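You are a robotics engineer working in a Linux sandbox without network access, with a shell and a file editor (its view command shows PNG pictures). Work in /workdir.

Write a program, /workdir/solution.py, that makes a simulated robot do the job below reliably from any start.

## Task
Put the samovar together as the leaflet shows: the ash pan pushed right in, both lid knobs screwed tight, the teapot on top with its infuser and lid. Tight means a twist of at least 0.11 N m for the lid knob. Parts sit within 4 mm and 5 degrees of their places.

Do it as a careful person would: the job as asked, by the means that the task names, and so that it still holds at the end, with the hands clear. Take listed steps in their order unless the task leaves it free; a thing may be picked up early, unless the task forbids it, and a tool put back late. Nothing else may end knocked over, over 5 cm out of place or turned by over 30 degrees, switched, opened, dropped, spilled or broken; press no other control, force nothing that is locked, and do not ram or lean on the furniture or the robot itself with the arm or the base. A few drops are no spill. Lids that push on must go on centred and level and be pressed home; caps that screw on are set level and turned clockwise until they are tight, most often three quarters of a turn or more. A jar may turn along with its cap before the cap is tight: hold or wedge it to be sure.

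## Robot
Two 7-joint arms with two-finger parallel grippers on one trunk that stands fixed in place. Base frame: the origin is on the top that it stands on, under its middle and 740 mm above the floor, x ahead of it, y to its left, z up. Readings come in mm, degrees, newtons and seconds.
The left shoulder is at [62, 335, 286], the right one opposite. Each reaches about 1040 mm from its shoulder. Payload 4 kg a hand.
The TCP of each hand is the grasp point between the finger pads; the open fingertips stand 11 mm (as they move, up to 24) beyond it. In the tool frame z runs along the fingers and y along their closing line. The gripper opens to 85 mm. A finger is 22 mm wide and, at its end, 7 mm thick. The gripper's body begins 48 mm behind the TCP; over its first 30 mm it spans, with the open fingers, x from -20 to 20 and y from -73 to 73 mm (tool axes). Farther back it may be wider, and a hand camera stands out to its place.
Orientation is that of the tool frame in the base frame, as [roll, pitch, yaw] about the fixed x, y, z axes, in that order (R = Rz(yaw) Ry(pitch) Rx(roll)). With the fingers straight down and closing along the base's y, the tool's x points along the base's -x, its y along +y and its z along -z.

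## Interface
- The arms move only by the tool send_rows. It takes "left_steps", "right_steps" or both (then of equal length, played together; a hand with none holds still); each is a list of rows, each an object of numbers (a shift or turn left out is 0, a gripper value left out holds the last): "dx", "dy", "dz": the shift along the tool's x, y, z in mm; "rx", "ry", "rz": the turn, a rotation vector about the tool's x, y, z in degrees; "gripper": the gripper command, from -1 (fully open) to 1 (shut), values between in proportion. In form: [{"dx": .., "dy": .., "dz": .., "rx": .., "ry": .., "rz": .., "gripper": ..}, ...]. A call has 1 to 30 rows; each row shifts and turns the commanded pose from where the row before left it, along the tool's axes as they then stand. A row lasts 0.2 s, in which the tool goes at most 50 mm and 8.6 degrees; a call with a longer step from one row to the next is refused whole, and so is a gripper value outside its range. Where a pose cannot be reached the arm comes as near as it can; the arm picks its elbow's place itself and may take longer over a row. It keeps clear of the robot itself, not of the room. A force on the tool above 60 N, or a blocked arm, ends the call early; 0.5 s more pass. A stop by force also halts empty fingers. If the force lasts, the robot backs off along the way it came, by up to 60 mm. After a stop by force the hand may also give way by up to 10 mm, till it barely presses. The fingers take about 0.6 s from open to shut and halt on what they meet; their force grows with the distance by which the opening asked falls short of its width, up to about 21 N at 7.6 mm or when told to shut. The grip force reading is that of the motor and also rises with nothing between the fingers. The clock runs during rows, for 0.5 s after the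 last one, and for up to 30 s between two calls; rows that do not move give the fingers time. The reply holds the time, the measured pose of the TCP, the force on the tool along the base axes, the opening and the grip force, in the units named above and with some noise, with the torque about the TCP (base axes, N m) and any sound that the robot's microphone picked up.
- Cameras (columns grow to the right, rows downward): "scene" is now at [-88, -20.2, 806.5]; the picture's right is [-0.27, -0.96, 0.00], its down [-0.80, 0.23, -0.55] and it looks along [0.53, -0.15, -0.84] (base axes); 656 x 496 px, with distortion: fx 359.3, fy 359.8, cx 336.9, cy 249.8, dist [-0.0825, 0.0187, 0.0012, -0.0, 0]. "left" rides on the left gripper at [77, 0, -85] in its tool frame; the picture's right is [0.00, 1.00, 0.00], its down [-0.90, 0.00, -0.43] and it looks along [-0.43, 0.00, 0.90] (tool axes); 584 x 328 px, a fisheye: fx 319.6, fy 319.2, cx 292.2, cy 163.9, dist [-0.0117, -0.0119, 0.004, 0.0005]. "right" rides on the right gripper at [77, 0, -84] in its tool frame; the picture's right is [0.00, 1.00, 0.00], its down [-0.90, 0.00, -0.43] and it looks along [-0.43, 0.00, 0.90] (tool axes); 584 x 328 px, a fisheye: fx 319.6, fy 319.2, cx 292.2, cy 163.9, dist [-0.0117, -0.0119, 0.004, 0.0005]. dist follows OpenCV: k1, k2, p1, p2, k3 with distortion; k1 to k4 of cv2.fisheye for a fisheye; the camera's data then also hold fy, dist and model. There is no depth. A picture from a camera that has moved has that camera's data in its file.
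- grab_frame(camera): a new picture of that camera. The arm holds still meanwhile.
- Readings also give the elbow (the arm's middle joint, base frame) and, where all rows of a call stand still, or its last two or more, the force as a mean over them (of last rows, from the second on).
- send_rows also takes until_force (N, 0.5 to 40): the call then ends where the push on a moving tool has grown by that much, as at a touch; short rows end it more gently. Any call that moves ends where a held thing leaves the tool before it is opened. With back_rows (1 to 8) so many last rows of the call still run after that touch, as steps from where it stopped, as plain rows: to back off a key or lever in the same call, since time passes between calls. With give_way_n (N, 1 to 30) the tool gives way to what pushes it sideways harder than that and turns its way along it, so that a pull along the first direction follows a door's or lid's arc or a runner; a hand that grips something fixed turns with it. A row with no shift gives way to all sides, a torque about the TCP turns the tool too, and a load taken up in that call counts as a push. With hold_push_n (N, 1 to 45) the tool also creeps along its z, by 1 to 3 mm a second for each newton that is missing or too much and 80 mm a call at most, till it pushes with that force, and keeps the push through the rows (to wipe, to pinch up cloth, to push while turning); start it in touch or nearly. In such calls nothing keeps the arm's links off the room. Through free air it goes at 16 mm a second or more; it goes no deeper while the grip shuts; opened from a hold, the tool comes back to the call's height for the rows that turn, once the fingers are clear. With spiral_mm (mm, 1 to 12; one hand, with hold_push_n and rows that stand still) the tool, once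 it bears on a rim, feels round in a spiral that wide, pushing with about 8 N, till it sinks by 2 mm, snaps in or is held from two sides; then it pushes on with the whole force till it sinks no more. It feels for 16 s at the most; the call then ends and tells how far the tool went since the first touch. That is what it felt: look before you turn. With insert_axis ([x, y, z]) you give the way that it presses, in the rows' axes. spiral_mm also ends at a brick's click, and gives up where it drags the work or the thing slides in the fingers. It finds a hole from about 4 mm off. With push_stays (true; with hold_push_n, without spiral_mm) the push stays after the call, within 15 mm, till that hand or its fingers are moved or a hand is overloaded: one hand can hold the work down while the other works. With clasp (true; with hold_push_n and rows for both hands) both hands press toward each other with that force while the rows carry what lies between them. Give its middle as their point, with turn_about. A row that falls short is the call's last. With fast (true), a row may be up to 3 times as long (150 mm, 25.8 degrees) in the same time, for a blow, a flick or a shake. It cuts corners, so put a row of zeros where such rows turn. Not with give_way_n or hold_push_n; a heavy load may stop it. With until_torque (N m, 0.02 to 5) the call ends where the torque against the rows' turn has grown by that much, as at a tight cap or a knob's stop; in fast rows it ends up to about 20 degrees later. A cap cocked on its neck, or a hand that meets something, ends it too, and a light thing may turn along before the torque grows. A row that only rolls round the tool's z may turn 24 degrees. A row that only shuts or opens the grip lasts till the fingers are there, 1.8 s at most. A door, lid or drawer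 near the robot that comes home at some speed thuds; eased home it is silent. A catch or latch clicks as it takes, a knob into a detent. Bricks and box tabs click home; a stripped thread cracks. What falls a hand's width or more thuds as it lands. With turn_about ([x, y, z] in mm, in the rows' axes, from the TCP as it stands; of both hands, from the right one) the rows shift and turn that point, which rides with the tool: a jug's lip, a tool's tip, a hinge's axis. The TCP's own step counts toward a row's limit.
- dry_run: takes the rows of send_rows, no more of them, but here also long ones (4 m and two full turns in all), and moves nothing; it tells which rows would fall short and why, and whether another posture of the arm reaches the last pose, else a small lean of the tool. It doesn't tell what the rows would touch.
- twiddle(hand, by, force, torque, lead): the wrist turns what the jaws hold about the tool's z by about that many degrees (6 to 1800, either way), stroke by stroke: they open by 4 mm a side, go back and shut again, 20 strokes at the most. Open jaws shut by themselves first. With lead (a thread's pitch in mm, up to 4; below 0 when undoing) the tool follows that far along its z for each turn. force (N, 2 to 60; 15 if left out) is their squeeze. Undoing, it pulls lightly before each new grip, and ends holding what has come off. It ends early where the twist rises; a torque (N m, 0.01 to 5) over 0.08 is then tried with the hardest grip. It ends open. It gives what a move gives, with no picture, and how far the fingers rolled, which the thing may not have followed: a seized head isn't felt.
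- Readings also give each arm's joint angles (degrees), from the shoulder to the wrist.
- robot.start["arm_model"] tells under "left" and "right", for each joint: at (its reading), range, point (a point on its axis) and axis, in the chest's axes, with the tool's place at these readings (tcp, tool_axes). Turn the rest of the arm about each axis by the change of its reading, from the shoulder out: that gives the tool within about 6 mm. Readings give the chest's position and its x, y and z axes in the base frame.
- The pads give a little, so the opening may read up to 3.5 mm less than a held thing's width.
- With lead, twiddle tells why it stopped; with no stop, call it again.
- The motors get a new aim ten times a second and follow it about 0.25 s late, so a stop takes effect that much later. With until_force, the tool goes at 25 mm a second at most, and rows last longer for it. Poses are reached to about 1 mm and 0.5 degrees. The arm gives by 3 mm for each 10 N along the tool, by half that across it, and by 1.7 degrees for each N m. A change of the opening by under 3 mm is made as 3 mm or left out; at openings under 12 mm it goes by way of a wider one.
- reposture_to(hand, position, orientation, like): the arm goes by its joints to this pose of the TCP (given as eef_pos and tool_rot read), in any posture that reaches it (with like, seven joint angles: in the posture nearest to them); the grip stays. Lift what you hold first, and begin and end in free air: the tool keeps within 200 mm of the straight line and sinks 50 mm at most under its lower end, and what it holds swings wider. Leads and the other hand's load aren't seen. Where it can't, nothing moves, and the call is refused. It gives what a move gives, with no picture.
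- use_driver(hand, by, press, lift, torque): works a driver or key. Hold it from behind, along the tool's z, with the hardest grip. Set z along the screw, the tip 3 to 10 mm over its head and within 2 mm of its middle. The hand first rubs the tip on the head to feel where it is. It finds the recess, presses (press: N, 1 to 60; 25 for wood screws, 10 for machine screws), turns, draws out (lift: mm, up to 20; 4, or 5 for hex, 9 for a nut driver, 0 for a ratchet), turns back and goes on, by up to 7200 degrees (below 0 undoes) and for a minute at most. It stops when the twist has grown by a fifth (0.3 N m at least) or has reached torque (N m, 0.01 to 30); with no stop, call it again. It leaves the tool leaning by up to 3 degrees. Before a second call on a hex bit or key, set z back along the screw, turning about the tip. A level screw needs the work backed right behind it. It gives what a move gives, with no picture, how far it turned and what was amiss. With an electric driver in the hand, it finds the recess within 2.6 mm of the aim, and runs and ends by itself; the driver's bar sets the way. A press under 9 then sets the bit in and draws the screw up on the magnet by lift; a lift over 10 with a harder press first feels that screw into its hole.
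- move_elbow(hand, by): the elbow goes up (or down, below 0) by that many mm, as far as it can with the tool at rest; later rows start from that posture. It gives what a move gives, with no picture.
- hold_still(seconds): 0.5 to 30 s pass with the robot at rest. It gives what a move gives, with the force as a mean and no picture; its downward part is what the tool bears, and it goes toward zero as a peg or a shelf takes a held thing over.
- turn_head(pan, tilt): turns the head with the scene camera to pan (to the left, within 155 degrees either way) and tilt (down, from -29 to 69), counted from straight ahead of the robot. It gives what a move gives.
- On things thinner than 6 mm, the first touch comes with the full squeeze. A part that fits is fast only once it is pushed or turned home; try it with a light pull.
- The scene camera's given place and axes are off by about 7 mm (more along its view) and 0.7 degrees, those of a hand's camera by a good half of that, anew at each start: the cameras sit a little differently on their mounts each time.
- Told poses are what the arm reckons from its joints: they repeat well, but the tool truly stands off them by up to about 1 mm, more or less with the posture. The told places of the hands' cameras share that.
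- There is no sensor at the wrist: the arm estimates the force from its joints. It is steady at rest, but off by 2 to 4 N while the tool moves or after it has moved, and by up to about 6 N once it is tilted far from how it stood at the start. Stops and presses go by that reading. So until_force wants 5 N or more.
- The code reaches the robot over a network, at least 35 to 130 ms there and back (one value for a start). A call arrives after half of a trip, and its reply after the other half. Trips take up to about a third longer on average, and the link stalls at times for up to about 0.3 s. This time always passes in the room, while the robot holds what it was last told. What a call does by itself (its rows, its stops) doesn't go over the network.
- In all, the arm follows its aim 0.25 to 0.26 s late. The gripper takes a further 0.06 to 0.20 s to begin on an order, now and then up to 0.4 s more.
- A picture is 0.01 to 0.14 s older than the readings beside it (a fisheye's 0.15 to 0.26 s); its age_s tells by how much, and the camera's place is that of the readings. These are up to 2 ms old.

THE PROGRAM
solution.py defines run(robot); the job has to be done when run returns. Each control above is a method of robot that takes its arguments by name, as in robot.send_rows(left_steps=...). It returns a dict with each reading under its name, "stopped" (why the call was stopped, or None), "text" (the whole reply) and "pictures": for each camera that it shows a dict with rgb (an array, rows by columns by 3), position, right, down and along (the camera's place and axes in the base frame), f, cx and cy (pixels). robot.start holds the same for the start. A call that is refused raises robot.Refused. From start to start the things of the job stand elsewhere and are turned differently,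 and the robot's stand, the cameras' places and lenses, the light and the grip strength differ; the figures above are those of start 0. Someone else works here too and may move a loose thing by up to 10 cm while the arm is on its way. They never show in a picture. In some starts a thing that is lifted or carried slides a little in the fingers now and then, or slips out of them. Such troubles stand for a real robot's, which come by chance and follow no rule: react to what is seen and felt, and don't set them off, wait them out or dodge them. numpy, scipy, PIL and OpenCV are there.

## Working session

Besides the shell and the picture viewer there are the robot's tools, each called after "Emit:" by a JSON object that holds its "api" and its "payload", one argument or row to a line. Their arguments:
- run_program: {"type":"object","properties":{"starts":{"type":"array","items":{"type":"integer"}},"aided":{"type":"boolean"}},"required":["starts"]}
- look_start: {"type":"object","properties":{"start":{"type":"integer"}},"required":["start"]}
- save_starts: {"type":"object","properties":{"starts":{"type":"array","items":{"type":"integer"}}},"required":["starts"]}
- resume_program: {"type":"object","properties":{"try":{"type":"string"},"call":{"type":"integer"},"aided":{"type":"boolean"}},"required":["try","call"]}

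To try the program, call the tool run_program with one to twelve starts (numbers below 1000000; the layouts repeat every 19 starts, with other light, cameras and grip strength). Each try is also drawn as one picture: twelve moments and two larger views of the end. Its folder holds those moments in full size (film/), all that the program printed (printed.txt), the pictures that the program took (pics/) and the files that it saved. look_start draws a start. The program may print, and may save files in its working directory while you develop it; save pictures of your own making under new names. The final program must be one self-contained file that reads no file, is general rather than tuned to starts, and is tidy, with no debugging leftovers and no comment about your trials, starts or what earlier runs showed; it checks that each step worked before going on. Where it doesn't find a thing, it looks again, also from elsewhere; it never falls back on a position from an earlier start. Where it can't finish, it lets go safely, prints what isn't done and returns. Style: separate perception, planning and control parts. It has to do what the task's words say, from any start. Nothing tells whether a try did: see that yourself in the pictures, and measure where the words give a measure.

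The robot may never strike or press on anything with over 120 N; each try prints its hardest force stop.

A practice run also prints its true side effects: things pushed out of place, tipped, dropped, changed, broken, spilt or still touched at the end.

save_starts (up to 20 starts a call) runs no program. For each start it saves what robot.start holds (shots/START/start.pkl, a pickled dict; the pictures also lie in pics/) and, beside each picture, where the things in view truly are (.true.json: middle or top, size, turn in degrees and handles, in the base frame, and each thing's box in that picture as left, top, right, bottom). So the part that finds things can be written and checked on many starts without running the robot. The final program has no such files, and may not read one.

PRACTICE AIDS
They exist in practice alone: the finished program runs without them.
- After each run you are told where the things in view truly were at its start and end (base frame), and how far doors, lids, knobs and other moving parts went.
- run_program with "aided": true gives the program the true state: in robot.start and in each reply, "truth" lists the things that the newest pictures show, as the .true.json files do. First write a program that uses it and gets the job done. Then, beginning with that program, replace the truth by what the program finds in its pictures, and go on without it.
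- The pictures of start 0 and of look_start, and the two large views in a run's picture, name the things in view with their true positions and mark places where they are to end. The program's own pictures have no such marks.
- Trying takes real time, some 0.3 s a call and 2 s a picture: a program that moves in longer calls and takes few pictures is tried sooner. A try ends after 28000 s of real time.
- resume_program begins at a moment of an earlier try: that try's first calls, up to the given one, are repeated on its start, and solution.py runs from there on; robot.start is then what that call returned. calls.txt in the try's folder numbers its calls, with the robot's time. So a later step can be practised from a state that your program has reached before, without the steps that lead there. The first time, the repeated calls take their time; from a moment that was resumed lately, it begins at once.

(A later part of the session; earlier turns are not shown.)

```bash
cd /workdir && cat src/g_plan.py
```

```text
from d_body import *  # DEV

# ======================================================================================
# Planning
# ======================================================================================

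HOVER = 75.0  # how far back from a grip the hand looks at the part
STANDOFF = 25.0  # how far ahead of its seat a part is held for the last look
LIFT = 70.0
JOINT_WEIGHTS = np.array([1.0, 1.0, 0.8, 1.0, 0.7, 0.7, 0.5])


@dataclass
class Stance:
    """A tool pose at which something is done, with the posture from which the way to it starts."""
    T: np.ndarray
    q: np.ndarray
    end: np.ndarray
    cost: float


@dataclass
class Transfer:
    name: str
    hand: str
    grip: Grip
    pick: Stance
    place: Stance
    seated: bool
    cost: float


def other(hand):
    return HANDS[1 - HANDS.index(hand)]


def way_in(seat, boiler):
    """The offsets from its final pose through which a part comes; without a seat it is put down from above."""
    if seat is None:
        return np.array([LIFT * Z, 0 * Z])
    back = -boiler[:3, :3] @ seat.way
    if back[2] > 0.5:
        return np.array([back * (seat.depth + STANDOFF), 0 * Z])
    return np.array([back * (seat.depth + 10) + 60 * Z, back * (seat.depth + 10), 0 * Z])


def grips_for(kind, seat):
    """The grips that may serve, the best first. A knob is screwed on from straight above."""
    return sorted((grip for grip in GRIPS[kind] if not (seat and kind == "knob" and grip.lean)), key=lambda g: g.cost)


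def steps_along(offsets, step=12.0):
    return np.vstack([np.linspace(a, b, int(np.linalg.norm(b - a) / step) + 2) for a, b in zip(offsets, offsets[1:])])


def load_balls(kind, held):
    """Balls that stand for a part whose pose in the tool's frame is held."""
    return np.c_[apply(held, SHAPES[kind].skin), np.zeros(len(SHAPES[kind].skin))]


def swept_room(world, tools, balls, offsets=np.zeros((1, 3)), back=(0.0,)):
    """For each tool pose, the least gap while it goes through the offsets and back along its own axis."""
    centres = np.einsum("nij,kj->nki", tools[:, :3, :3], balls[:, :3]) + tools[:, None, :3, 3]
    shifts = offsets[None] - np.array(back)[None, :, None] * tools[:, None, :3, 2]
    return world.room(centres[:, None] + shifts[:, :, None], balls[:, 3], 12.0).min(1)


class Planner:
    """Chooses grips, postures and ways, always for one arm with the other one parked."""

    def __init__(self, arms):
        self.arms, self.parks = arms, {}
        self.random = np.random.default_rng(0)

    def room(self, world, hand, q, balls=np.empty((0, 4)), beside=None):
        """For each posture, the least gap from the links and the tool's balls to the room and the robot."""
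        arm = self.arms[hand]
        links, T = arm.link_balls(q)
        tool = np.einsum("nij,kj->nki", T[:, :3, :3], balls[:, :3]) + T[:, None, :3, 3]
        centres, radii = np.concatenate([links, tool], 1), np.r_[arm.LINKS[:, 3], balls[:, 3]]
        d = world.room(centres[:, 4:], radii[4:])
        coarse = np.flatnonzero((radii > 20) | (np.arange(len(radii)) % 6 == 0))
        centres, radii = centres[:, coarse], radii[coarse]
        fixed = self.arms[other(hand)].balls(self.parks[other(hand)] if beside is None else beside, 85.0)
        fixed = fixed[fixed[:, 3] > 10]
        apart = cdist(centres.reshape(-1, 3), fixed[:, :3]).reshape(len(links), len(radii), -1)
        d = np.minimum(d, (apart - radii[:, None] - fixed[:, 3]).min((1, 2)) - 10)
        own = np.linalg.norm(centres[:, 15:, None] - centres[:, None, :8], axis=-1)
        return np.minimum(d, (own - radii[15:, None] - radii[:8]).min((1, 2)))

    def strain(self, hand, q, near):
        """What a posture costs for being near the joints' ends, twisted, or far from the one before."""
        return (np.maximum(0, 22 - self.arms[hand].slack(q)) + 0.06 * (np.abs(q[:, 2]) + np.abs(q[:, 4]))
                + 0.08 * np.linalg.norm((q - near) * JOINT_WEIGHTS, axis=1))

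    def stance(self, world, hand, tools, tracks, costs, near, balls):
        """The best of these tool poses. From the posture found, the arm can follow that pose's track of offsets."""
        arm, rough = self.arms[hand], []
        for T, track, cost in zip(tools, tracks, costs):
            q = arm.postures(moved(T, track[0]))
            if len(q) and all(arm.reaches(moved(T, offset)) for offset in track[1:]):
                rough.append((cost + self.strain(hand, q, near).min(), cost, T, track, q))
        best = None
        for bound, cost, T, track, q in sorted(rough, key=lambda item: item[0]):
            if best and best.cost < bound + 3:
                break
            path, good = [], np.ones(len(q), bool)
            for offset in track:
                q, done = arm.refine(q, moved(T, offset), 7)
                good &= done & (arm.slack(q) > 5)
                path.append(q)
            if good.any():
                path = np.array(path)[:, good]
                room = self.room(world, hand, path.reshape(-1, 7), balls).reshape(len(track), -1).min(0)
                total = np.mean([self.strain(hand, q, near) for q in path], 0) + 0.5 * (40 - room) + 1e3 * (room < 6)
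                i = total.argmin()
                if total[i] < 1e3 and (best is None or cost + total[i] < best.cost):
                    best = Stance(T, path[0, i], path[-1, i], cost + total[i])
        return best

    def grip_stance(self, world, hand, name, poses, grip, near, way=None):
        """How to take a part at one of these poses or, given its way in, how to bring it there and let go."""
        tools = poses @ grip.T
        keep = (tools[:, 2, 2] < 0.05) & self.arms[hand].reaches(tools)
        without, there = world.changed(**{name: None}), world.changed(**{name: poses[0]})
        carried = steps_along(np.array([LIFT * Z, 0 * Z]) if way is None else way)
        room = np.full(len(tools), np.inf)
        for scene, opening, how in ((without, grip.width, {}), (there, grip.spread, {}),
                                    (there, grip.spread, dict(back=np.linspace(8, HOVER, 6))),
                                    (without, grip.width, dict(offsets=carried))):
            if not keep.any():
                return None
            room[keep] = np.minimum(room[keep], swept_room(scene, tools[keep], hand_balls(opening), **how))
            keep &= room > 1.0
        tools, backs = tools[keep], -HOVER * tools[keep, :3, 2]
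        tracks = [[back, 0 * Z, LIFT * Z] if way is None else [*way, back] for back in backs]
        costs = 3 * np.maximum(0, 4 - room[keep]) + 0.6 * np.maximum(0, np.degrees(np.arccos(-0.999 * tools[:, 2, 2])) - 45)
        return self.stance(without, hand, tools, tracks, costs, near, np.empty((0, 4)))

    def transfer(self, world, name, goal, seat, postures, picks):
        """The best way to carry a part to a goal in one grip. picks keeps what is known of taking it."""
        kind, best = kind_of(name), None
        way = way_in(seat, world.things["boiler"])
        for grip in grips_for(kind, seat):
            if best and best.cost < grip.cost + 12:
                break
            for hand in HANDS:
                if (hand, grip) not in picks:
                    picks[hand, grip] = self.grip_stance(world, hand, name, alike(kind, world.things[name]), grip, postures[hand])
                pick = picks[hand, grip]
                place = pick and self.grip_stance(world, hand, name, alike(kind, goal), grip, pick.end, way)
                if place:
                    parked = np.abs(postures[other(hand)] - self.parks[other(hand)]).max() < 10
                    cost = grip.cost + pick.cost + place.cost + (0 if parked else 6)
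                    if best is None or cost < best.cost:
                        best = Transfer(name, hand, grip, pick, place, seat is not None, cost)
        return best

    def free_spots(self, world, name, keep_off=()):
        """Clear places on the table to put a part down at, the handiest first."""
        grid = np.mgrid[100:800:25, -600:600:25, 0:1].reshape(3, -1).T.astype(float)
        radius = SHAPES[kind_of(name)].radius
        room = world.changed(**{name: None}).room(grid[:, None, None] + [[[0, 0, 200.0]]], 0.0, 200.0)[:, 0]
        for each, T in world.things.items():
            if each != name:
                room = np.minimum(room, cdist(grid[:, :2], apply(T, SHAPES[kind_of(each)].skin)[:, :2]).min(1))
        if len(keep_off):
            room = np.minimum(room, cdist(grid[:, :2], keep_off[:, :2]).min(1))
        room = np.minimum(room, world.inside_table(grid)) - radius
        reach = cdist(grid[:, :2], [arm.shoulder[:2] for arm in self.arms.values()])
        cost = (np.maximum(0, 110 - room) + 0.3 * np.abs(reach - 480).min(1) + 0.3 * np.maximum(0, reach - 620).max(1)
                + 0.08 * np.linalg.norm(grid - world.middle(name), axis=1) + 1e3 * ((room < 25) | (reach.min(1) < 220)))
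        spots = []
        while cost.min() < 1e3 and len(spots) < 5:
            spots.append(grid[cost.argmin()])
            cost[np.linalg.norm(grid - spots[-1], axis=1) < 120] = np.inf
        return spots

    def seat_is_free(self, world, name, goal, seat):
        """Whether the part can come to its seat at all, in whatever grip."""
        kind, way = kind_of(name), way_in(seat, world.things["boiler"])
        loose = world.changed(**dict.fromkeys([name, "boiler", *world.fitted]))
        return swept_room(loose, goal[None], load_balls(kind, np.eye(4)), steps_along(way))[0] > 5 and any(
            self.grip_stance(world, hand, name, alike(kind, goal), grip, self.parks[hand], way)
            for grip in grips_for(kind, seat) for hand in HANDS)

    def put_downs(self, world, name, rest, postures, picks, keep_off=()):
        """Yields ways to put a part down on a free place so that it rests as asked."""
        kind = kind_of(name)
        yaws = [0] if REPEATS[kind] == ROUND and rest[1] % 180 == 0 else range(0, 360, 30)
        for spot in self.free_spots(world, name, keep_off):
            goals = [resting(kind, rest, *spot[:2], yaw) for yaw in yaws]
            found = [self.transfer(world, name, goal, None, postures, picks) for goal in goals]
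            yield from sorted(filter(None, found), key=lambda t: t.cost)

    def next_transfer(self, world, name, goal, seat, postures):
        """Straight to the seat if that can be done well, else to a place on the table that brings it closer."""
        if not self.seat_is_free(world, name, goal, seat):
            return None
        kind, picks = kind_of(name), {}
        direct = self.transfer(world, name, goal, seat, postures, picks)
        if direct and direct.cost < 95:
            return direct
        for first in itertools.islice(self.put_downs(world, name, RESTS[kind][0], postures, picks), 30):
            there = world.changed(**{name: first.place.T @ inverse(first.grip.T)})
            second = self.transfer(there, name, goal, seat, self.parks, {})
            if second and (direct is None or second.cost < direct.cost - 25):
                return first
        tilt = angle_between(world.things[name][:3, 2], Z)
        rests = [rest for rest in RESTS[kind][1:] if angle_between(resting(kind, rest)[:3, 2], Z) < tilt + 20]
        return direct or next((t for rest in rests for t in self.put_downs(world, name, rest, postures, picks)), None)

    def make_way(self, world, name, goal, seat, postures):
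        """How to put a loose part aside that hinders this one; None if there is no such part."""
        track = np.vstack([goal[:3, 3] + steps_along(way_in(seat, world.things["boiler"]) * 2), world.middle(name)])
        apart = {each: cdist([world.middle(each)], track).min() for each in world.things
                 if kind_of(each) in GRIPS and each not in (name, *world.fitted)}
        near = sorted((each for each in apart if apart[each] < 170), key=apart.get)
        for group in [[each] for each in near] + [near] * (len(near) > 1):
            if self.next_transfer(world.changed(**dict.fromkeys(group)), name, goal, seat, postures):
                for each, rest in ((each, rest) for each in group for rest in RESTS[kind_of(each)]):
                    for plan in self.put_downs(world, each, rest, postures, {}, track):
                        return plan
        return None

    def set_down(self, world, name, hand, grip, near):
        """How to put the part in the hand down on a free place, upright if that can be done."""
        kind, spots = kind_of(name), self.free_spots(world, name)
        for rest, spot in itertools.product(RESTS[kind], spots):
            goals = [alike(kind, resting(kind, rest, *spot[:2], yaw)) for yaw in range(0, 360, 45)]
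            found = [self.grip_stance(world, hand, name, poses, grip, near, way_in(None, None)) for poses in goals]
            if any(found):
                return min(filter(None, found), key=lambda stance: stance.cost)
        return None

    def view(self, world, hand, point, distance, near, closer=0.0):
        """A stance from which the hand's camera sees a point, and from which the hand can come that much closer."""
        aims = [(0, 0)] + list(itertools.product(range(0, 360, 45), (20, 40)))
        tools, costs = [], []
        for yaw, lean in aims:
            T = pose(point, rotation(Z, yaw)) @ turn(Y, 180 + lean) @ shift(z=-distance)
            if world.room(np.linspace(T[:3, 3], point, 20)[None, :-4], 0.0)[0] > 5:
                tools += [T @ turn(Z, roll) for roll in range(0, 360, 45)]
                costs += [lean] * 8
        tracks = [[0 * Z, closer * T[:3, 2]] for T in tools]
        return self.stance(world, hand, tools, tracks, costs, near, hand_balls(85.0))

    def route(self, world, hand, start, goal, balls, beside=None):
        """Postures to go through from start to goal, or None."""
        arm, ends = self.arms[hand], np.array([start, goal])
        at_ends = self.room(world, hand, ends, balls, beside)

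        def clear(q, margin):
            allowed = (at_ends - 2 + 0.7 * cdist(q, ends, "chebyshev")).min(1)
            return self.room(world, hand, q, balls, beside) >= np.minimum(allowed, margin)

        raised = [arm.refine(q, moved(arm.tool_pose(q), height * Z), 12) for q in ends for height in (60, 130, 220)]
        anchors = np.vstack([ends, *(q[done] for q, done in raised), self.parks.get(hand, start)])
        for margin, count, spread in ((28, 60, 15), (22, 200, 30), (12, 300, 50)):
            a, b = anchors[self.random.integers(len(anchors), size=(2, count))]
            more = np.vstack([anchors[2:], a + (b - a) * self.random.random((count, 1)) + self.random.normal(0, spread, (count, 7))])
            more = more[(arm.slack(more) > 8) & (arm.forward(more)[2][:, 2, 2] < 0)]
            nodes = np.vstack([ends, more[clear(more, margin)] if len(more) else more])
            lengths, checked = cdist(nodes * JOINT_WEIGHTS, nodes * JOINT_WEIGHTS) + 12, set()
            for _ in range(150):
                before = dijkstra(lengths, indices=1, return_predecessors=True)[1]
                path = [0]
                while path[-1] >= 0 and path[-1] != 1:
                    path.append(before[path[-1]])
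                if path[-1] < 0:
                    break
                for i, j in set(zip(path, path[1:])) - checked:
                    if not clear(np.linspace(nodes[i], nodes[j], int(lengths[i, j] / 2)), margin).all():
                        lengths[i, j] = lengths[j, i] = 0
                        break
                    checked.add((i, j))
                else:
                    return nodes[path[1:]]
        return None

    def choose_parks(self, world, postures):
        """For each arm, a posture with the hand high, close to the shoulder and away from the samovar."""
        self.parks = dict(postures)
        for hand, arm in self.arms.items():
            q = np.array([(q1, 14, 0, 66, 0, 100, np.clip(postures[hand][6], -90, 90)) for q1 in range(-120, 121, 10)], float)
            tool = arm.forward(q)[2][:, :3, 3]
            away = np.minimum(np.linalg.norm((tool - world.middle("boiler"))[:, :2], axis=1), 480)
            room = world.room(arm.link_balls(q)[0][:, 4:], 120.0)
            self.parks[hand] = q[np.argmax(away + np.minimum(np.abs(tool[:, 1]), 450) + 0.2 * tool[:, 0] + 10 * room)]
```

```bash
cd /workdir && cat src/i_job.py
```

```text
from h_control import *  # DEV

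# ======================================================================================
# The job
# ======================================================================================

TIGHT = 0.16  # N m
POKES = [(0.0, 0.0)] + [(r * np.cos(a), r * np.sin(a)) for r in (1.3, 2.6) for a in np.radians([0, 180, 60, 240, 120, 300])]


@dataclass
class Load:
    """A part in the fingers. Its poses are in the tool's frame."""
    name: str
    grip: Grip
    taken: np.ndarray  # as it lay when the fingers shut
    seemed: np.ndarray  # as the camera saw it then
    held: np.ndarray  # as it lies now


def require(stopped):
    if stopped:
        raise Trouble(stopped)


class Job:
    def __init__(self, robot):
        self.rig, self.watcher = Rig(robot), Watcher()
        self.planner = Planner(self.rig.arms)
        self.hand, self.load = "left", None
        self.way_out = []  # tool poses through which the working hand gets back to free air

    @property
    def world(self):
        return self.watcher.world

    # Getting about

    def use(self, hand):
        """Parks the other arm, so that this one can work."""
        idle = other(hand)
        if gap(self.rig.tool(idle), self.rig.arms[idle].tool_pose(self.planner.parks[idle]))[0] > 30:
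            self.hand = idle
            self.travel(self.planner.parks[idle])
        self.hand = hand

    def surroundings(self):
        """The world without the part in the hand, and the balls of the hand with that part."""
        balls = hand_balls(self.rig.opening(self.hand))
        if not self.load:
            return self.world, balls
        return self.world.changed(**{self.load.name: None}), np.vstack([balls, load_balls(kind_of(self.load.name), self.load.held)])

    def travel(self, q):
        rig, hand = self.rig, self.hand
        world, balls = self.surroundings()
        path = self.planner.route(world, hand, rig.posture(hand), q, balls, rig.posture(other(hand)))
        if path is None:
            raise Trouble(f"the {hand} arm finds no free way")
        for end in path:
            start = rig.posture(hand)
            for waypoint in np.linspace(start, end, int(np.abs(end - start).max() / 70) + 2)[1:]:
                require(rig.swing_to(hand, waypoint))

    def roll_to(self, angle):
        """Turns the last joint to that angle, or as far towards it as there is room."""
        rig, hand = self.rig, self.hand
        world, balls = self.surroundings()
        q = np.linspace(rig.posture(hand), np.append(rig.posture(hand)[:6], angle), 40)
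        room = self.planner.room(world, hand, q, balls, rig.posture(other(hand)))
        free = q[np.minimum.accumulate(room) > min(room[0] - 2, 8)]
        if abs(free[-1, 6] - q[0, 6]) > 5:
            require(rig.roll_to(hand, free[-1, 6]))

    def back_out(self):
        while self.way_out:
            self.rig.line(self.hand, self.way_out.pop())

    # Looking

    def look(self, camera=None):
        if self.load:
            self.world.things[self.load.name] = self.rig.tool(self.hand) @ self.load.held
        camera = camera or self.hand
        return self.watcher.picture(camera, self.rig.frame(camera), self.rig.bodies())

    def look_at(self, point, distance=300.0):
        """Takes a picture of a point with the hand that gets there best; None if neither can."""
        views = {hand: self.planner.view(self.world, hand, point, distance, self.rig.posture(hand)) for hand in HANDS}
        if not any(views.values()):
            return None
        self.use(min((hand for hand in HANDS if views[hand]), key=lambda hand: views[hand].cost))
        self.travel(views[self.hand].q)
        return self.look()

    def get_bearings(self):
        """Finds the table, the wall and the boiler before the arms go anywhere."""
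        rig, watcher = self.rig, self.watcher
        pictures = [watcher.picture(camera, data, rig.bodies()) for camera, data in rig.robot.start["pictures"].items()]
        watcher.read_room(pictures)
        for angle in (70, -70, 0):
            if "boiler" in self.world.things and watcher.drawings > 4.5:
                break
            for hand in HANDS:
                rig.line(hand, moved(rig.aims[hand], 45 * Z))
                rig.roll_to(hand, angle)
            pictures += [self.look(camera) for camera in (*HANDS, "scene")]
            watcher.read_room(pictures)
        if "boiler" not in self.world.things:
            raise Trouble("the boiler is nowhere to be seen")
        return pictures

    def calibrate(self, hand):
        """Views the boiler from two heights and two sides, and returns the pictures."""
        rig, point = self.rig, apply(self.world.things["boiler"], (0, 0, 180))
        view = self.planner.view(self.world, hand, point, 170.0, rig.posture(hand), 100.0)
        if not view:
            return []
        self.use(hand)
        self.travel(view.q)
        side = 1 if view.q[6] > 0 else -1
        self.roll_to(side * max(70, abs(view.q[6])))
        pictures = [self.look()]
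        self.watcher.sight_boiler(pictures[0])
        self.roll_to(rig.posture(hand)[6] - 170 * side)
        pictures.append(self.look())
        self.watcher.sight_boiler(pictures[1])
        self.way_out = [rig.aims[hand]]
        require(rig.line(hand, rig.aims[hand] @ shift(z=100)))
        pictures.append(self.look())
        self.roll_to(rig.posture(hand)[6] + 170 * side)
        pictures.append(self.look())
        self.way_out = [rig.aims[hand] @ shift(z=-60)]
        self.back_out()
        self.watcher.calibrate_hand(pictures)
        return pictures

    def survey(self):
        watcher = self.watcher
        pictures = self.get_bearings()
        self.planner.choose_parks(self.world, self.rig.postures())
        close = []
        for hand in HANDS:
            close += self.calibrate(hand)
        self.use(other(self.hand))
        pictures.append(self.look("scene"))
        watcher.world = self.world.changed(lid=None)
        heads = [picture for picture in pictures if picture.camera == "scene"]
        watcher.calibrate_head(heads)
        watcher.read_room(heads + close)
        watcher.review(heads[-1])
        for picture in close[0::4] + close[1::4]:
            watcher.review(picture)
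        watcher.calibrate_head(heads)
        watcher.review(heads[-1])
        if watcher.drawings < 8:
            picture = self.look_at(self.world.middle("leaflet"), 330.0)
            watcher.read_room(heads + close + [picture] * bool(picture))
        self.planner.choose_parks(self.world, self.rig.postures())

    def search(self, name, looks):
        """Looks at the likeliest places that have not been searched, till the thing is found."""
        for _ in range(looks):
            spot = self.watcher.spot_to_search(name) if name in self.watcher.missing() else None
            if spot is None:
                break
            picture = self.look_at(spot)
            if picture:
                self.watcher.review(picture)
            self.watcher.give_up_on(spot)

    # Handling

    def grip_pose(self, plan):
        """The tool's pose for the planned grip on the part as it now lies."""
        name, grip = plan.name, plan.grip
        if name in self.watcher.lost:
            raise Trouble(f"the {name} has gone")
        T = nearest_alike(kind_of(name), self.world.things[name], plan.pick.T @ inverse(grip.T)) @ grip.T
        distance, angle = gap(T, plan.pick.T)
        if distance > 20 or angle > 15 or swept_room(self.world, T[None], hand_balls(grip.spread))[0] < 0:
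            raise Trouble(f"the {name} lies otherwise than planned")
        return T

    def take(self, plan):
        rig, watcher, hand, name, grip = self.rig, self.watcher, plan.hand, plan.name, plan.grip
        self.use(hand)
        rig.open_to(hand, grip.spread)
        self.travel(plan.pick.q)
        pictures = [self.look()]
        watcher.review(pictures[0])
        T = self.grip_pose(plan)
        self.way_out = [T @ shift(z=-HOVER)]
        require(rig.line(hand, T @ shift(z=-50)) or rig.line(hand, T @ shift(z=-28), 5, until_force=8))
        pictures.append(self.look())
        watcher.measure(pictures, name)
        T = self.grip_pose(plan)
        require(rig.line(hand, T @ shift(z=-20)) or rig.line(hand, T, 5, until_force=8))
        rig.open_to(hand, 0)
        if abs(rig.opening(hand) - grip.width) > 4:
            rig.open_to(hand, grip.spread)
            watcher.lose(name, fell=True)
            raise Trouble(f"the fingers missed the {name}")
        tool = rig.tool(hand)
        off = inverse(tool) @ T
        held = shift(off[0, 3], 0, off[2, 3]) @ turn(Y, rotvec(off[:3, :3])[1]) @ inverse(grip.T)
        self.load = Load(name, grip, held, held, held)
        self.load.seemed = watcher.in_fingers(self.look(), name, tool, held)
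        self.way_out = []
        require(rig.line(hand, moved(rig.aims[hand], 15 * Z), 5) or rig.line(hand, moved(rig.aims[hand], (LIFT - 15) * Z)))

    def check_load(self, picture):
        """Finds out whether the part is still in the fingers, and how it lies there."""
        load, tool = self.load, self.rig.tool(self.hand)
        if self.rig.opening(self.hand) < 5:
            raise Trouble(f"the {load.name} slipped out")
        first = load.taken if load.seemed is None else load.seemed
        seems = self.watcher.in_fingers(picture, load.name, tool, load.held @ inverse(load.taken) @ first)
        if seems is not None:
            slid = self.watcher.apart(picture, load.name, tool @ first, tool @ seems) > 0.7
            load.held = seems @ inverse(first) @ load.taken if slid else load.taken
            self.world.things[load.name] = tool @ load.held

    def tool_for(self, goal):
        """The tool's pose, near its present one, that brings the part in the fingers to a goal."""
        load = self.load
        return nearest_alike(kind_of(load.name), goal, self.rig.tool(self.hand) @ load.held) @ inverse(load.held)

    def let_go(self):
        """Opens the fingers and backs off; returns two pictures of the part."""
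        rig, hand, load = self.rig, self.hand, self.load
        self.world.things[load.name] = rig.tool(hand) @ load.held
        self.load, self.way_out = None, [rig.tool(hand) @ shift(z=-HOVER)]
        rig.open_to(hand, load.grip.spread)
        require(rig.line(hand, rig.aims[hand] @ shift(z=-28), 10))
        pictures = [self.look()]
        self.back_out()
        return pictures + [self.look()]

    def put_down(self, stance):
        """Sets the part in the fingers down on the table."""
        rig, hand, load = self.rig, self.hand, self.load
        goal = stance.T @ inverse(load.grip.T)
        self.travel(stance.q)
        self.check_load(self.look())
        T = self.tool_for(goal)
        self.way_out = [moved(T, LIFT * Z)]
        require(rig.line(hand, moved(T, 10 * Z)))
        rig.line(hand, moved(T, -5 * Z), 1.5, until_force=6)
        pictures = self.let_go()
        self.world.things[load.name] = pose([*self.world.things[load.name][:2, 3], goal[2, 3]], goal[:3, :3])
        self.watcher.fallen.add(kind_of(load.name))
        self.watcher.measure(pictures, load.name)

    def aim_at(self, seat):
        """Looks at the part in the fingers and at its seat; returns the tool's pose that seats it."""
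        picture = self.look()
        self.check_load(picture)
        boiler = self.world.things["boiler"]
        self.watcher.follow_samovar(picture, apply(boiler, seat.place - np.multiply(seat.way, seat.depth * (seat.way[2] < 0))))
        return self.tool_for(self.world.goal(seat))

    def insert(self, seat, T):
        """Feels the part into its seat, trying a little aside when it bears too early."""
        rig, hand = self.rig, self.hand
        for dx, dy in POKES:
            aim = moved(T, (dx, dy, 0))
            require(rig.line(hand, moved(aim, (seat.depth + 3) * Z), 10))
            stages = [(seat.depth - 6, 1.5), (4, 4.5)] * (seat.depth > 15) + [(-3, 1.5)]
            any(rig.line(hand, moved(aim, height * Z), step, until_force=6) for height, step in stages)
            if rig.tool(hand)[2, 3] - T[2, 3] < seat.slack:
                return
            require(rig.line(hand, moved(rig.aims[hand], (T[2, 3] + seat.depth + 3 - rig.tool(hand)[2, 3]) * Z), 10))
        raise Trouble(f"the {seat.name} does not go in")

    def screw_on(self):
        rig, hand = self.rig, self.hand
        for _ in range(4):
            if rig.twiddle(hand, by=1080, torque=TIGHT, lead=1.0, force=20):
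                return
        raise Trouble("the knob does not get tight")

    def slide_in(self, seat, T):
        """Slides the pan into its slot."""
        rig, hand = self.rig, self.hand
        way = self.world.things["boiler"][:3, :3] @ seat.way
        T = moved(T, 3 * Z)
        self.way_out.append(moved(T, -(seat.depth + 10) * way))
        require(rig.line(hand, self.way_out[-1]))
        T = moved(self.aim_at(seat), 3 * Z)
        require(rig.line(hand, moved(T, -(seat.depth + 3) * way)))
        require(rig.line(hand, moved(T, -(seat.depth - 14) * way), 1.5, until_force=5))
        rig.line(hand, moved(T, -5 * way), 3, until_force=5) or rig.line(hand, moved(T, 2 * way), 1.5, until_force=5)
        rig.line(hand, moved(rig.aims[hand], -3 * Z), 1.5, until_force=5)

    def fit_in(self, stance, seat):
        rig, hand, kind = self.rig, self.hand, kind_of(seat.name)
        self.travel(stance.q)
        self.way_out = [rig.aims[hand]]
        T = self.aim_at(seat)
        if gap(T, stance.T)[0] > 40:
            raise Trouble("the samovar stands elsewhere")
        if kind == "pan":
            self.slide_in(seat, T)
        else:
            if kind == "knob":
                require(rig.line(hand, moved(T, (seat.depth + 15) * Z)))
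                self.roll_to(-150 * rig.arms[hand].clockwise)
                T = self.tool_for(self.world.goal(seat))
            require(rig.line(hand, moved(T, (seat.depth + 6) * Z)))
            self.insert(seat, self.aim_at(seat))
            if kind == "knob":
                self.screw_on()
        pictures = self.let_go()
        self.watcher.follow_samovar(pictures[-1])
        if not self.watcher.inspect(pictures, seat.name):
            self.watcher.lose(seat.name, fell=True)
            raise Trouble(f"the {seat.name} is not on its seat")
        goal = self.world.goal(seat)
        seen = nearest_alike(kind, self.world.things[seat.name], goal)
        distance, angle = gap(seen, goal)
        if distance > 3.5 or angle > 4.5:
            raise Trouble(f"the {seat.name} sits {distance:.0f} mm and {angle:.0f} degrees off")
        self.world.things[seat.name] = pose([*seen[:2, 3], goal[2, 3]], swing(seen[:3, 2], Z) @ seen[:3, :3])
        self.world.fitted.append(seat.name)

    def recover(self):
        """Gets the working hand back to free air and empties it."""
        rig, hand, load = self.rig, self.hand, self.load
        if load and rig.opening(hand) < 5:
            self.world.things[load.name] = resting(kind_of(load.name), (0, 0), *rig.tool(hand)[:2, 3])
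            self.watcher.lose(load.name, fell=True)
            self.load = None
        self.back_out()
        if self.load:
            load.grip = Grip(inverse(load.held), load.grip.width, load.grip.lean, load.grip.spread, 0.0)
            stance = self.planner.set_down(self.world, load.name, hand, load.grip, rig.posture(hand))
            if not stance:
                raise Trouble(f"there is no place to put the {load.name} down")
            self.put_down(stance)

    def advance(self, seat):
        """Does one transfer towards getting a part on its seat."""
        watcher, name = self.watcher, seat.name
        watcher.review(self.look("scene"))
        for each in watcher.missing():
            self.search(each, 12 if each == name else 2)
        if name in watcher.missing():
            watcher.lose(name, fell=True)
            raise Trouble(f"the {name} is nowhere to be seen")
        question = self.world, name, self.world.goal(seat), seat, self.rig.postures()
        plan = self.planner.next_transfer(*question) or self.planner.make_way(*question)
        if not plan:
            raise Trouble(f"there is no way to bring the {name} to its seat")
        self.take(plan)
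        if plan.seated:
            self.fit_in(plan.place, seat)
        else:
            self.put_down(plan.place)

    def fit(self, seat):
        for _ in range(10):
            try:
                self.recover()
                self.advance(seat)
            except Trouble as trouble:
                print(f"{seat.name}: {trouble}")
            if seat.name in self.world.fitted:
                return
        raise Trouble(f"the {seat.name} could not be fitted")

    def assemble(self):
        self.survey()
        for seat in SEATS:
            self.fit(seat)
        self.use(other(self.hand))


def run(robot):
    job = Job(robot)
    try:
        job.assemble()
    except Trouble as trouble:
        print(trouble)
    undone = [seat.name for seat in SEATS if seat.name not in job.world.fitted]
    print("Not done: " + ", ".join(undone) if undone else "The samovar is assembled.")
```

```bash
cd /workdir && cat dev/params.py && cat dev/build.py dev/harness.py dev/replay.py dev/show.py dev/ed.py && cat dev/vt.py
```

```text
from b_shape import *
# parametric shapes for measuring: name -> (defaults, builder)
def boiler(p):
    s=Shape();b=p['b']
    s.box((-b,-b,p['zb0']),(-p['sw'],b,p['zb1']),BRASS)
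    s.box((p['sw'],-b,p['zb0']),(b,b,p['zb1']),BRASS)
    s.box((-b,-b,p['s1']),(b,b,p['zb1']),BRASS).box((-b,-b,p['zb0']),(b,b,p['s0']),BRASS)
    s.box((-p['sw'],-b+.2,p['s0']),(p['sw'],b-1,p['s1']),HOLLOW).box((-b,b-1,p['zb0']),(b,b,p['zb1']),BRASS)
    for sg in (1,-1):
        for i in range(3): s.lathe([(p['rd'],0,BLACK),(0,0,BLACK)],(sg*(p['xd']+i*p['dd']),-b-.1,p['zd']),Y)
    s.lathe([(p['r0'],p['zb1'],COPPER),(p['r1'],p['z1'],COPPER),(p['r2'],p['z2'],COPPER),(p['r2'],p['z3'],COPPER),(p['r4'],p['z4'],COPPER),(p['r5'],p['zt'],COPPER),(p['r6'],p['zt'],IRON),(p['r6'],70,IRON),(p['r7'],p['z7'],STEEL),(p['rc'],p['z7'],IRON),(p['rc'],180,STEEL),(p['rci'],180,HOLLOW),(p['rci'],60,HOLLOW),(0,60,HOLLOW)])
    zt=p['ztap'];xs=-p['xs']
    s.tube([(-69,0,zt),(xs,0,zt)],[p['rp'],p['rp']],BRASS)
    s.lathe([(0,p['zs0'],BRASS),(p['rs'],p['zs0'],BRASS),(p['rs'],p['zs1'],BRASS),(p['rsi'],p['zs1'],HOLLOW),(p['rsi'],zt+7.5,HOLLOW),(0,zt+7.5,HOLLOW)],(xs,0,0))
    s.tube([(xs,0,zt),(-p['x1'],0,p['zz1']),(-p['x2'],0,p['zz2']),(-p['x3'],0,p['zz3'])],[p['rq']]*4,BRASS)
    return s.done()
def lid(p):
    s=Shape().lathe([(p['rk'],0,COPPER),(p['rk'],p['z0'],COPPER),(p['R'],p['z0'],COPPER),(p['R'],p['z1'],COPPER),(p['rc'],p['z2'],COPPER),(p['rc'],p['z3'],COPPER),(p['ri'],p['z3'],COPPER),(p['ri'],p['z4'],COPPER),(p['rk']-2,p['z0'],COPPER),(p['rk']-2,0,COPPER),(p['rk'],0,COPPER)])
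    for x in (-p['xs'],p['xs']):
        s.lathe([(p['rb'],8,BRASS),(p['rb'],p['zb'],BRASS),(p['rs'],p['zb'],BRASS),(p['rs'],p['zs'],BRASS),(0,p['zs'],BRASS)],(x,0,0))
    return s.done()
def insert(p):
    return Shape().lathe([(0,0,IRON),(p['r0'],0,IRON),(p['r'],p['z0'],IRON),(p['r'],p['z1'],IRON),(p['R'],p['z1'],IRON),(p['R'],p['z2'],IRON),(p['R2'],p['H'],IRON),(p['ri'],p['H'],HOLLOW),(p['ri'],5,HOLLOW),(0,5,HOLLOW)]).done()
def ring(p):
    return Shape().lathe([(p['ri0'],0,BRASS),(p['R'],0,BRASS),(p['R'],p['H'],BRASS),(p['ri'],p['H'],BRASS),(p['ri0'],0,BRASS)]).done()
def infuser(p):
    return Shape().lathe([(0,0,STEEL),(p['r0'],0,STEEL),(p['r'],p['z0'],STEEL),(p['r'],p['z1'],STEEL),(p['R'],p['z1'],STEEL),(p['R'],p['H'],STEEL),(p['ri'],p['H'],IRON),(p['ri'],4,STEEL),(0,4,STEEL)]).done()
def potlid(p):
    return Shape().lathe([(0,0,TEAL),(p['r0'],0,TEAL),(p['r0'],p['z0'],TEAL),(p['R'],p['z0'],TEAL),(p['R'],p['z1'],TEAL),(p['r2'],p['z2'],TEAL),(p['rk'],p['z3'],BLACK),(p['rk'],p['z4'],BLACK),(p['rt'],p['H'],BLACK),(0,p['H'],BLACK)]).done()
def teapot(p):
    s=Shape().lathe([(0,0,TEAL),(p['rf'],0,TEAL),(p['rf'],p['zf'],TEAL),(p['r0'],p['zf'],TEAL),(p['ra'],p['za'],TEAL),(p['r1'],p['z1'],CREAM),(p['r2'],p['z2'],TEAL),(p['r3'],p['z3'],TEAL),(p['r4'],p['z4'],TEAL),(p['r5'],p['z5'],TEAL),(p['rn'],p['z6'],TEAL),(p['rn'],p['H'],CREAM),(p['ri'],p['H'],ANY),(p['ri'],10,ANY),(0,10,ANY)])
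    s.tube([(-p['sx%d'%i],0,p['sz%d'%i]) for i in range(4)],[p['sr0'],p['sr0'],p['sr'],p['sr']],TEAL)
    s.tube([(p['hx%d'%i],0,p['hz%d'%i]) for i in range(6)],[p['hr']]*6,BLACK)
    return s.done()
def knob(p):
    return Shape().lathe([(0,8,HOLLOW),(p['ri'],8,HOLLOW),(p['ri'],0,BRASS),(p['rb'],0,BRASS),(p['rb'],p['z0'],BLACK),(p['r0'],p['z0'],BLACK),(p['R'],p['z1'],BLACK),(p['R'],p['z2'],BLACK),(p['rt'],p['H'],BLACK),(0,p['H'],BLACK)]).done()
def handle(p):
    s=Shape().lathe([(0,0,BRASS),(p['r0'],0,BRASS),(p['r'],p['z0'],BRASS),(p['r'],p['z1'],BRASS),(p['R'],p['z1'],BRASS),(p['R'],p['z2'],BRASS),(0,p['z2'],BRASS)])
    return s.box((-p['t'],-p['w'],p['z3']),(p['t'],p['w'],p['H']),BROWN).done()
def pan(p):
    s=Shape();w,t,L,H=p['w'],p['t'],p['L'],p['H'];z0=p['z0']
    s.box((-w,0,z0),(w,L,z0+2),BLACK).box((-w,0,z0),(-w+t,L,H),BLACK).box((w-t,0,z0),(w,L,H),BLACK).box((-w,L-p['t1'],z0),(w,L,H),BLACK).box((-w,0,z0),(w,p['t2'],H),BLACK)
    s.box((-p['nw'],L,p['n0']),(p['nw'],p['L2'],p['n1']),BLACK)
    s.box((-p['pw'],-p['pt'],p['pz0']),(p['pw'],0,p['pH']),BRASS).box((-p['hw'],-p['hl'],p['h0']),(p['hw'],-p['pt'],p['h1']),BROWN)
    return s.done()
def block(p):
    return Shape().box((-80,-22,0),(80,22,p['H']),WOOD).lathe([(p['R'],p['H'],WOOD),(p['R'],30,WOOD),(p['ri'],30,BROWN),(p['ri'],17,BROWN),(0,17,BROWN)],(-p['x'],0,0)).done()
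P={
'boiler':dict(b=70,zb0=8,zb1=43.0,sw=22.5,s0=13.0,s1=40,r0=58,r1=67,z1=55,r2=71.5,z2=70,z3=140,r4=72,z4=143,r5=70,zt=160,r6=67,r7=56,z7=50,rc=22.5,rci=19.5,ztap=75.0,xs=120,rp=7,zs0=63.0,rs=11,zs1=88,rsi=5.3,x1=145,zz1=75,x2=151,zz2=69,x3=152,zz3=54,rq=5),
'lid':dict(rk=65.0,z0=6,R=72.0,z1=8.5,rc=28,z2=15.5,z3=30,ri=24,z4=14,xs=54,rb=6.5,zb=20,rs=2.7,zs=32),
'insert':dict(r0=16,r=18.0,z0=2.4,z1=90,R=22.5,z2=101,R2=21.6,H=102,ri=15),
'ring':dict(ri0=24,R=29,H=32,ri=24.5),
'infuser':dict(r0=17.5,r=21,z0=5,z1=39,R=26,H=51,ri=19),
'potlid':dict(r0=16,z0=6,R=26,z1=8,r2=16.4,z2=12.0,rk=7.5,z3=14.1,z4=28,rt=5.0,H=31),
'teapot':dict(rf=23,zf=5,r0=29.7,r1=38,z1=17,r2=40,z2=25,r3=39.5,z3=37,r4=36,z4=47,r5=30,z5=56,rn=26,z6=60,H=72,ri=22,sx0=39,sz0=26.0,sx1=60,sz1=30.5,sx2=67,sz2=54.0,sx3=76,sz3=61.5,sr0=5,sr=5,hx0=27,hz0=50,hx1=49,hz1=52.3,hx2=58,hz2=47.7,hx3=61,hz3=37.9,hx4=56,hz4=23.8,hx5=35.0,hz5=20.8,hr=4),
'knob':dict(ri=3.5,rb=8.5,z0=11.5,r0=8.7,R=11,z1=14.5,z2=29,rt=8.0,H=33),
'handle':dict(r0=4,r=4.7,z0=1.5,z1=21.5,R=8,z2=24,t=3.8,w=15,z3=25.5,H=47),
'pan':dict(w=22,t=3,L=57,H=23,z0=0.3,pw=29,pt=3,pz0=0.3,pH=28,hw=7,hl=42,h0=8,h1=22.0,nw=20,L2=63,n0=2,n1=21),
'block':dict(H=16,R=10,ri=5.3,x=56),
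}
B=dict(boiler=boiler,lid=lid,insert=insert,ring=ring,infuser=infuser,potlid=potlid,teapot=teapot,knob=knob,handle=handle,pan=pan,block=block)
NAMES={'samovar boiler':'boiler','ash pan':'pan','tap handle':'handle','charcoal insert':'insert','boiler lid':'lid','teapot ring':'ring','enamel teapot':'teapot','tea infuser':'infuser','teapot lid':'potlid','lid knob':'knob','small parts block':'block','samovar leaflet':'leaflet'}

import pickle
P.update(pickle.load(open('/workdir/dev/fit17.pkl','rb'))[0])
P['boiler'].update(zb0=8,zb1=45,s0=12,s1=37,sw=23,rd=4.5,xd=34.5,dd=12,zd=24.5)
P.update(pickle.load(open('/workdir/dev/fit2.pkl','rb'))[0])
P['boiler'].update(r5=71,r6=68,r4=72.9,r0=55,rsi=5.5)
P['potlid'].update(r0=18,z0=6,z1=7.8)
P['pan'].update(t=3.5,t1=4,t2=4,H=21.7,pz0=0,pt=2)
P['teapot'].update(rf=23.5,zf=5,r0=30,ra=37,za=14,r1=40,z1=22,r2=40.3,z2=31,r3=39,z3=40,sx0=39,sx1=58,sx2=64,sx3=73,hx1=52.5,hx2=61.5,hx3=64.5,hx4=59)
# build.py [dev]  -> solution.py ; with 'dev' appends the tracing harness
import sys,glob
parts=[]
for f in sorted(glob.glob('/workdir/src/[a-z]_*.py')):
    parts.append(''.join(l for l in open(f) if not l.rstrip().endswith('# DEV')).strip('\n'))
s='\n\n\n'.join(parts)+'\n'
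if len(sys.argv)>1:
    s+="\n\nimport sys\nsys.path.insert(0,'/workdir/dev')\nimport harness\nrun=harness.wrap(globals(),%r)\n"%(sys.argv[2:],)
open('/workdir/solution.py','w').write(s);print(len(s.splitlines()),'lines')
# tracing + recording of all robot replies (for offline replay)
import pickle,time,json,warnings,numpy as np,traceback,sys,zlib
np.set_printoptions(suppress=True,linewidth=220,precision=2)
NAMES={'samovar boiler':'boiler','ash pan':'pan','tap handle':'handle','charcoal insert':'insert','boiler lid':'lid','teapot ring':'ring','enamel teapot':'teapot','tea infuser':'infuser','teapot lid':'potlid','lid knob':'knob','small parts block':'block','samovar leaflet':'leaflet'}
class Rec:
    def __init__(s,robot,record):
        s.r=robot;s.start=robot.start;s.Refused=robot.Refused;s.f=open('rec.pkl','wb') if record else None;s.n=0;s.truth=robot.start.get('truth');s.put(('start',{},robot.start))
    def put(s,x):
        if s.f: pickle.dump(x,s.f);s.f.flush()
    def __getattr__(s,k):
        def f(**a):
            s.n+=1
            try: r=getattr(s.r,k)(**a)
            except s.Refused as e: s.put((k,a,str(e)));raise
            s.put((k,a,r))
            if k=='grab_frame': s.truth=r.get('truth')
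            return r
        return f
def wrap(G,opts,record=True):
    g=type('G',(),{})();g.__dict__=G;run0=G['run'];S={}
    def P(*a): print('[%d t%.0f c%.0f]'%(S['rec'].n,S['job'].rig.reading['time_s'],time.process_time()-S['c0']),*a,flush=True)
    def after(cls,name,fn):
        f=getattr(cls,name)
        def w(self,*a,**k):
            r=f(self,*a,**k)
            try: fn(self,r,*a,**k)
            except Exception: traceback.print_exc(file=sys.stdout)
            return r
        setattr(cls,name,w)
    def before(cls,name,fn):
        f=getattr(cls,name)
        def w(self,*a,**k):
            fn(self,*a,**k);return f(self,*a,**k)
        setattr(cls,name,w)
    def vec(T): return np.r_[T[:3,3],g.rotvec(T[:3,:3])]
    def tr(name,T=None):
        t=S['rec'].truth;w=S['job'].world
        if not t or (T is None and name not in w.things): return ''
        T=w.things[name] if T is None else T;k=g.kind_of(name);c=g.apply(T,g.SHAPES[k].centre)
        L=[x for x in t if NAMES.get(x['name'])==k]
        if not L: return ''
        x=min(L,key=lambda x:np.linalg.norm(c-x['centre']))
        return '<%s est-true %s yaw %s tilt %.1f/%s>'%(name,(c-x['centre']).round(1),'%.1f'%g.wrap(g.heading(T[:3,0])-x['yaw'],360/g.REPEATS[k]) if g.REPEATS[k]<24 else '-',g.angle_between(T[:3,2],g.Z),x['tilt'])
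    G['P'],G['tr'],G['S']=P,tr,S
    before(g.Job,'__init__',lambda j,r:S.update(job=j))
    def mv(rig,r,hand,aim,control,args):
        T=rig.tool(hand);rd=rig.reading;guard='until_force' in args or 'until_torque' in args
        q=np.array(args['like']) if 'like' in args else None
        if r or guard or rd.get('heard') or (q is not None and np.abs(rig.posture(hand)-q).max()>8):
            P('   ',control[:4],hand,'at',T[:3,3].round(1),'err',(T[:3,3]-aim[:3,3]).round(1),'F',rig.force(hand),'op',rig.opening(hand),rd.get('heard') or '',(r or '')[:70],'' if q is None else (q.round(),rig.posture(hand).round()))
    after(g.Rig,'move',mv)
    after(g.Rig,'twiddle',lambda rig,r,hand,**k:P('    twiddle',rig.tool(hand)[:3,3],rig.posture(hand).round(),{k:v for k,v in rig.reading.items() if not k.startswith(('left','right','chest','text','pictures','truth','head '))}))
    W=g.Watcher
    after(W,'read_room',lambda w,r,p:P('room',w.world.table[1]*2,'drawings %.1f'%w.drawings,w.world.things['leaflet'][:2,3].round(),tr('leaflet'),tr('boiler')))
    after(W,'calibrate_hand',lambda w,r,p:P('mount',p[0].camera,vec(w.mounts[p[0].camera]),[round(g.judge(x,w.world.things,'boiler').quality,2) for x in p],tr('boiler')))
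    after(W,'calibrate_head',lambda w,r,p:P('mount scene',vec(w.mounts['scene'])))
    def rv0(w,p,*a): S['old']=dict(w.world.things)
    def rv(w,r,p,*a):
        ch=['%s %s'%(n,'new' if n not in S['old'] else '%.0f'%np.linalg.norm(g.apply(S['old'][n],g.SHAPES[g.kind_of(n)].centre)-w.world.middle(n))) for n,T in w.world.things.items() if n not in S['old'] or np.linalg.norm(g.apply(S['old'][n],g.SHAPES[g.kind_of(n)].centre)-w.world.middle(n))>6]
        if ch or w.missing(): P('  review',p.camera,'changed',ch,'missing',w.missing())
    before(W,'review',rv0);after(W,'review',rv)
    def qs(w,ps,n): return ' '.join('%.2f/%.2f/%.2f'%(v.share,v.edges,v.colours) for v in (g.judge(p,w.world.things,n) for p in ps))
    after(W,'measure',lambda w,r,ps,n:P('  measure',n,w.world.middle(n).round(1),qs(w,ps,n),tr(n)))
    def ins(w,r,ps,n):
        seat=[s for s in g.SEATS if s.name==n][0];goal=w.world.goal(seat);T=g.nearest_alike(g.kind_of(n),w.world.things[n],goal)
        P('  inspect',n,r,'off',vec(g.inverse(goal)@T),qs(w,ps,n),tr(n))
    after(W,'inspect',ins)
    def fs0(w,*a): S['b']=w.world.things['boiler']
    before(W,'follow_samovar',fs0)
    after(W,'follow_samovar',lambda w,r,p,f=None:P('  samovar moved',vec(g.inverse(S['b'])@w.world.things['boiler'])[[0,1,5]],qs(w,[p],'lid' if 'lid' in w.world.fitted else 'boiler'),tr('boiler')))
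    def inf(w,r,p,n,tool,held):
        if r is None: P('  in fingers',n,'unseen',tr(n));return
        l=S['job'].load;s=g.shift(z=15);v=g.judge(p,{**w.world.things,n:tool@r},n)
        P('  in fingers',n,vec(g.inverse(s)@r@g.inverse(l.taken)@s),'px %.2f'%w.apart(p,n,tool@(l.taken if l.seemed is None else l.seemed),tool@r),'%.2f/%.2f/%.2f'%(v.share,v.edges,v.colours),'op',S['job'].rig.opening(S['job'].hand),tr(n,tool@l.taken))
    after(W,'in_fingers',inf)
    before(g.Job,'take',lambda j,t:P('TAKE',t.name,t.hand,'seat' if t.seated else 'table %s'%t.place.T[:2,3].round(),'lean',t.grip.lean,'w',t.grip.width,'cost %.0f'%t.cost,t.pick.q.round(),t.place.q.round()))
    before(g.Job,'look_at',lambda j,p,*a:P('LOOK AT',p))
    after(g.Job,'insert',lambda j,r,seat,T:P('  inserted',seat.name,'short %.1f'%(j.rig.tool(j.hand)[2,3]-T[2,3])))
    def run(robot):
        warnings.simplefilter('ignore');S['c0']=time.process_time();S['rec']=Rec(robot,record);t0=time.time()
        for o in opts: exec(open(o).read() if o.endswith('.py') else o,G)
        try: run0(S['rec'])
        except Exception: traceback.print_exc(file=sys.stdout)
        P('END real %.0f s'%(time.time()-t0))
    return run
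# replay.py run_dir [opts]: feeds the recorded replies to the current source (open loop)
import sys,pickle,subprocess,glob
sys.path[:0]=['/workdir/dev','/workdir/src']
def records(d):
    f=open(glob.glob('/workdir/runs/%s*/rec.pkl'%d)[0],'rb')
    while True:
        try: yield pickle.load(f)
        except EOFError: return
class Fake:
    class Refused(Exception): pass
    def __init__(s,d): s.it=records(d);s.start=next(s.it)[2]
    def __getattr__(s,k):
        def f(**a):
            x=next(s.it,None)
            if x is None or x[0]!=k: raise SystemExit('diverged: %s vs %s'%(k,x and x[0]))
            if isinstance(x[2],str): raise s.Refused(x[2])
            return x[2]
        return f
def load(src=None):
    G={'__name__':'sol'};import types;m=types.ModuleType('sol');sys.modules['sol']=m;G=m.__dict__
    for f in [src] if src else sorted(glob.glob('/workdir/src/[a-z]_*.py')):
        t=''.join('\n' if l.rstrip().endswith('# DEV') else l for l in open(f)).split('\nimport sys\n')[0]
        exec(compile(t,f,'exec'),G)
    return G
if __name__=='__main__':
    import harness
    harness.wrap(load(),sys.argv[2:],False)(Fake(sys.argv[1]))
import sys;sys.path.insert(0,'/workdir/dev')
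from replay import *
import numpy as np
a,b=int(sys.argv[2]),int(sys.argv[3])
for i,(k,args,r) in enumerate(records(sys.argv[1])):
    if a<=i<=b:
        s=str(args)
        print(i,k,s[:260],'... n=%s'%[len(v) for v in args.values() if isinstance(v,list)])
        if isinstance(r,str): print('  REFUSED',r);continue
        if k!='grab_frame': print('   ',r['text'][:int(sys.argv[4]) if len(sys.argv)>4 else 900].replace('\n',' | '))
def sub(p,*pairs):
    p=p if p[0]=='/' else '/workdir/src/'+p;s=open(p).read()
    for a,b in pairs:
        assert s.count(a)==1,(s.count(a),a)
        s=s.replace(a,b)
    open(p,'w').write(s)
# vision test helpers
from tw import *
from f_vision import *
import warnings;warnings.simplefilter('ignore')
np.set_printoptions(suppress=True,linewidth=200,precision=2)
tabs=pickle.load(open('/workdir/dev/tables.pkl','rb'))
def start(s): return pickle.load(open(f'/workdir/shots/{s}/start.pkl','rb'))
def masked(cam,data,A,q,op,tool=None,mount=np.eye(4)):
    p=Picture(cam,data,mount)
    for h in HANDS:
        b=A[h].balls(q[h],op[h])
        if h==cam:
            p.hide_balls(b[:14]);p.range[p.outline_of(fingers_shape(op[h]),tool if tool is not None else A[h].tool_pose(q[h]),5)]=0
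        else: p.hide_balls(b)
    return p
def start_pic(s,cam):
    st=start(s);A=arms_of(st)
    return masked(cam,st['pictures'][cam],A,{h:np.array(st[h+'_joint angles']) for h in HANDS},{h:85. for h in HANDS})
def overlay(p,things,names=None,sc=2,col=(0,255,0)):
    im=cv2.resize((255*p.rgb[...,::-1]**.8).astype(np.uint8),None,fx=sc,fy=sc,interpolation=cv2.INTER_CUBIC)
    im[cv2.resize(p.open.astype(np.uint8),None,fx=sc,fy=sc,interpolation=0)==0,0]=120
    for n in names or things:
        if n in('mast','wall','head'): continue
        e=Edges(p,things,n)
        for u,w in zip((e.pixels+.5)*sc-.5,e.worth): cv2.circle(im,(int(u[0]*16),int(u[1]*16)),10,col if w>.2 else (255,0,255),-1,cv2.LINE_AA,4)
    return im
def crop(p,things,n,S=300,txt=''):
    sh=SHAPES[kind_of(n)];T=things[n];e=Edges(p,things,n)
    P=p.project(apply(T,sh.hull));c=(P.max(0)+P.min(0))/2;h=(P.max(0)-P.min(0)).max()*.6+4;sc=S/2/h
    M=np.array([[sc,0,S/2-sc*c[0]],[0,sc,S/2-sc*c[1]]])
    im=cv2.warpAffine((255*p.rgb[...,::-1]**.7).astype(np.uint8),M,(S,S),flags=cv2.INTER_CUBIC)
    for u,w in zip(e.pixels@M[:,:2].T+M[:,2],e.worth): cv2.circle(im,(int(u[0]*16),int(u[1]*16)),13,(0,255,0) if w>.2 else (255,0,255),-1,cv2.LINE_AA,4)
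    for i,t in enumerate(txt.split('\n')): cv2.putText(im,t,(3,13+14*i),0,.45,(0,0,0),3);cv2.putText(im,t,(3,13+14*i),0,.45,(0,255,255),1)
    return im
def sheet(ims,cols,out='/tmp/m.png'):
    H=max(i.shape[0] for i in ims);W=max(i.shape[1] for i in ims)
    ims=[cv2.copyMakeBorder(i,0,H-i.shape[0],0,W-i.shape[1],0) for i in ims];ims=ims+[ims[0]*0]*(-len(ims)%cols)
    cv2.imwrite(out,np.vstack([np.hstack(ims[i:i+cols]) for i in range(0,len(ims),cols)]))
```

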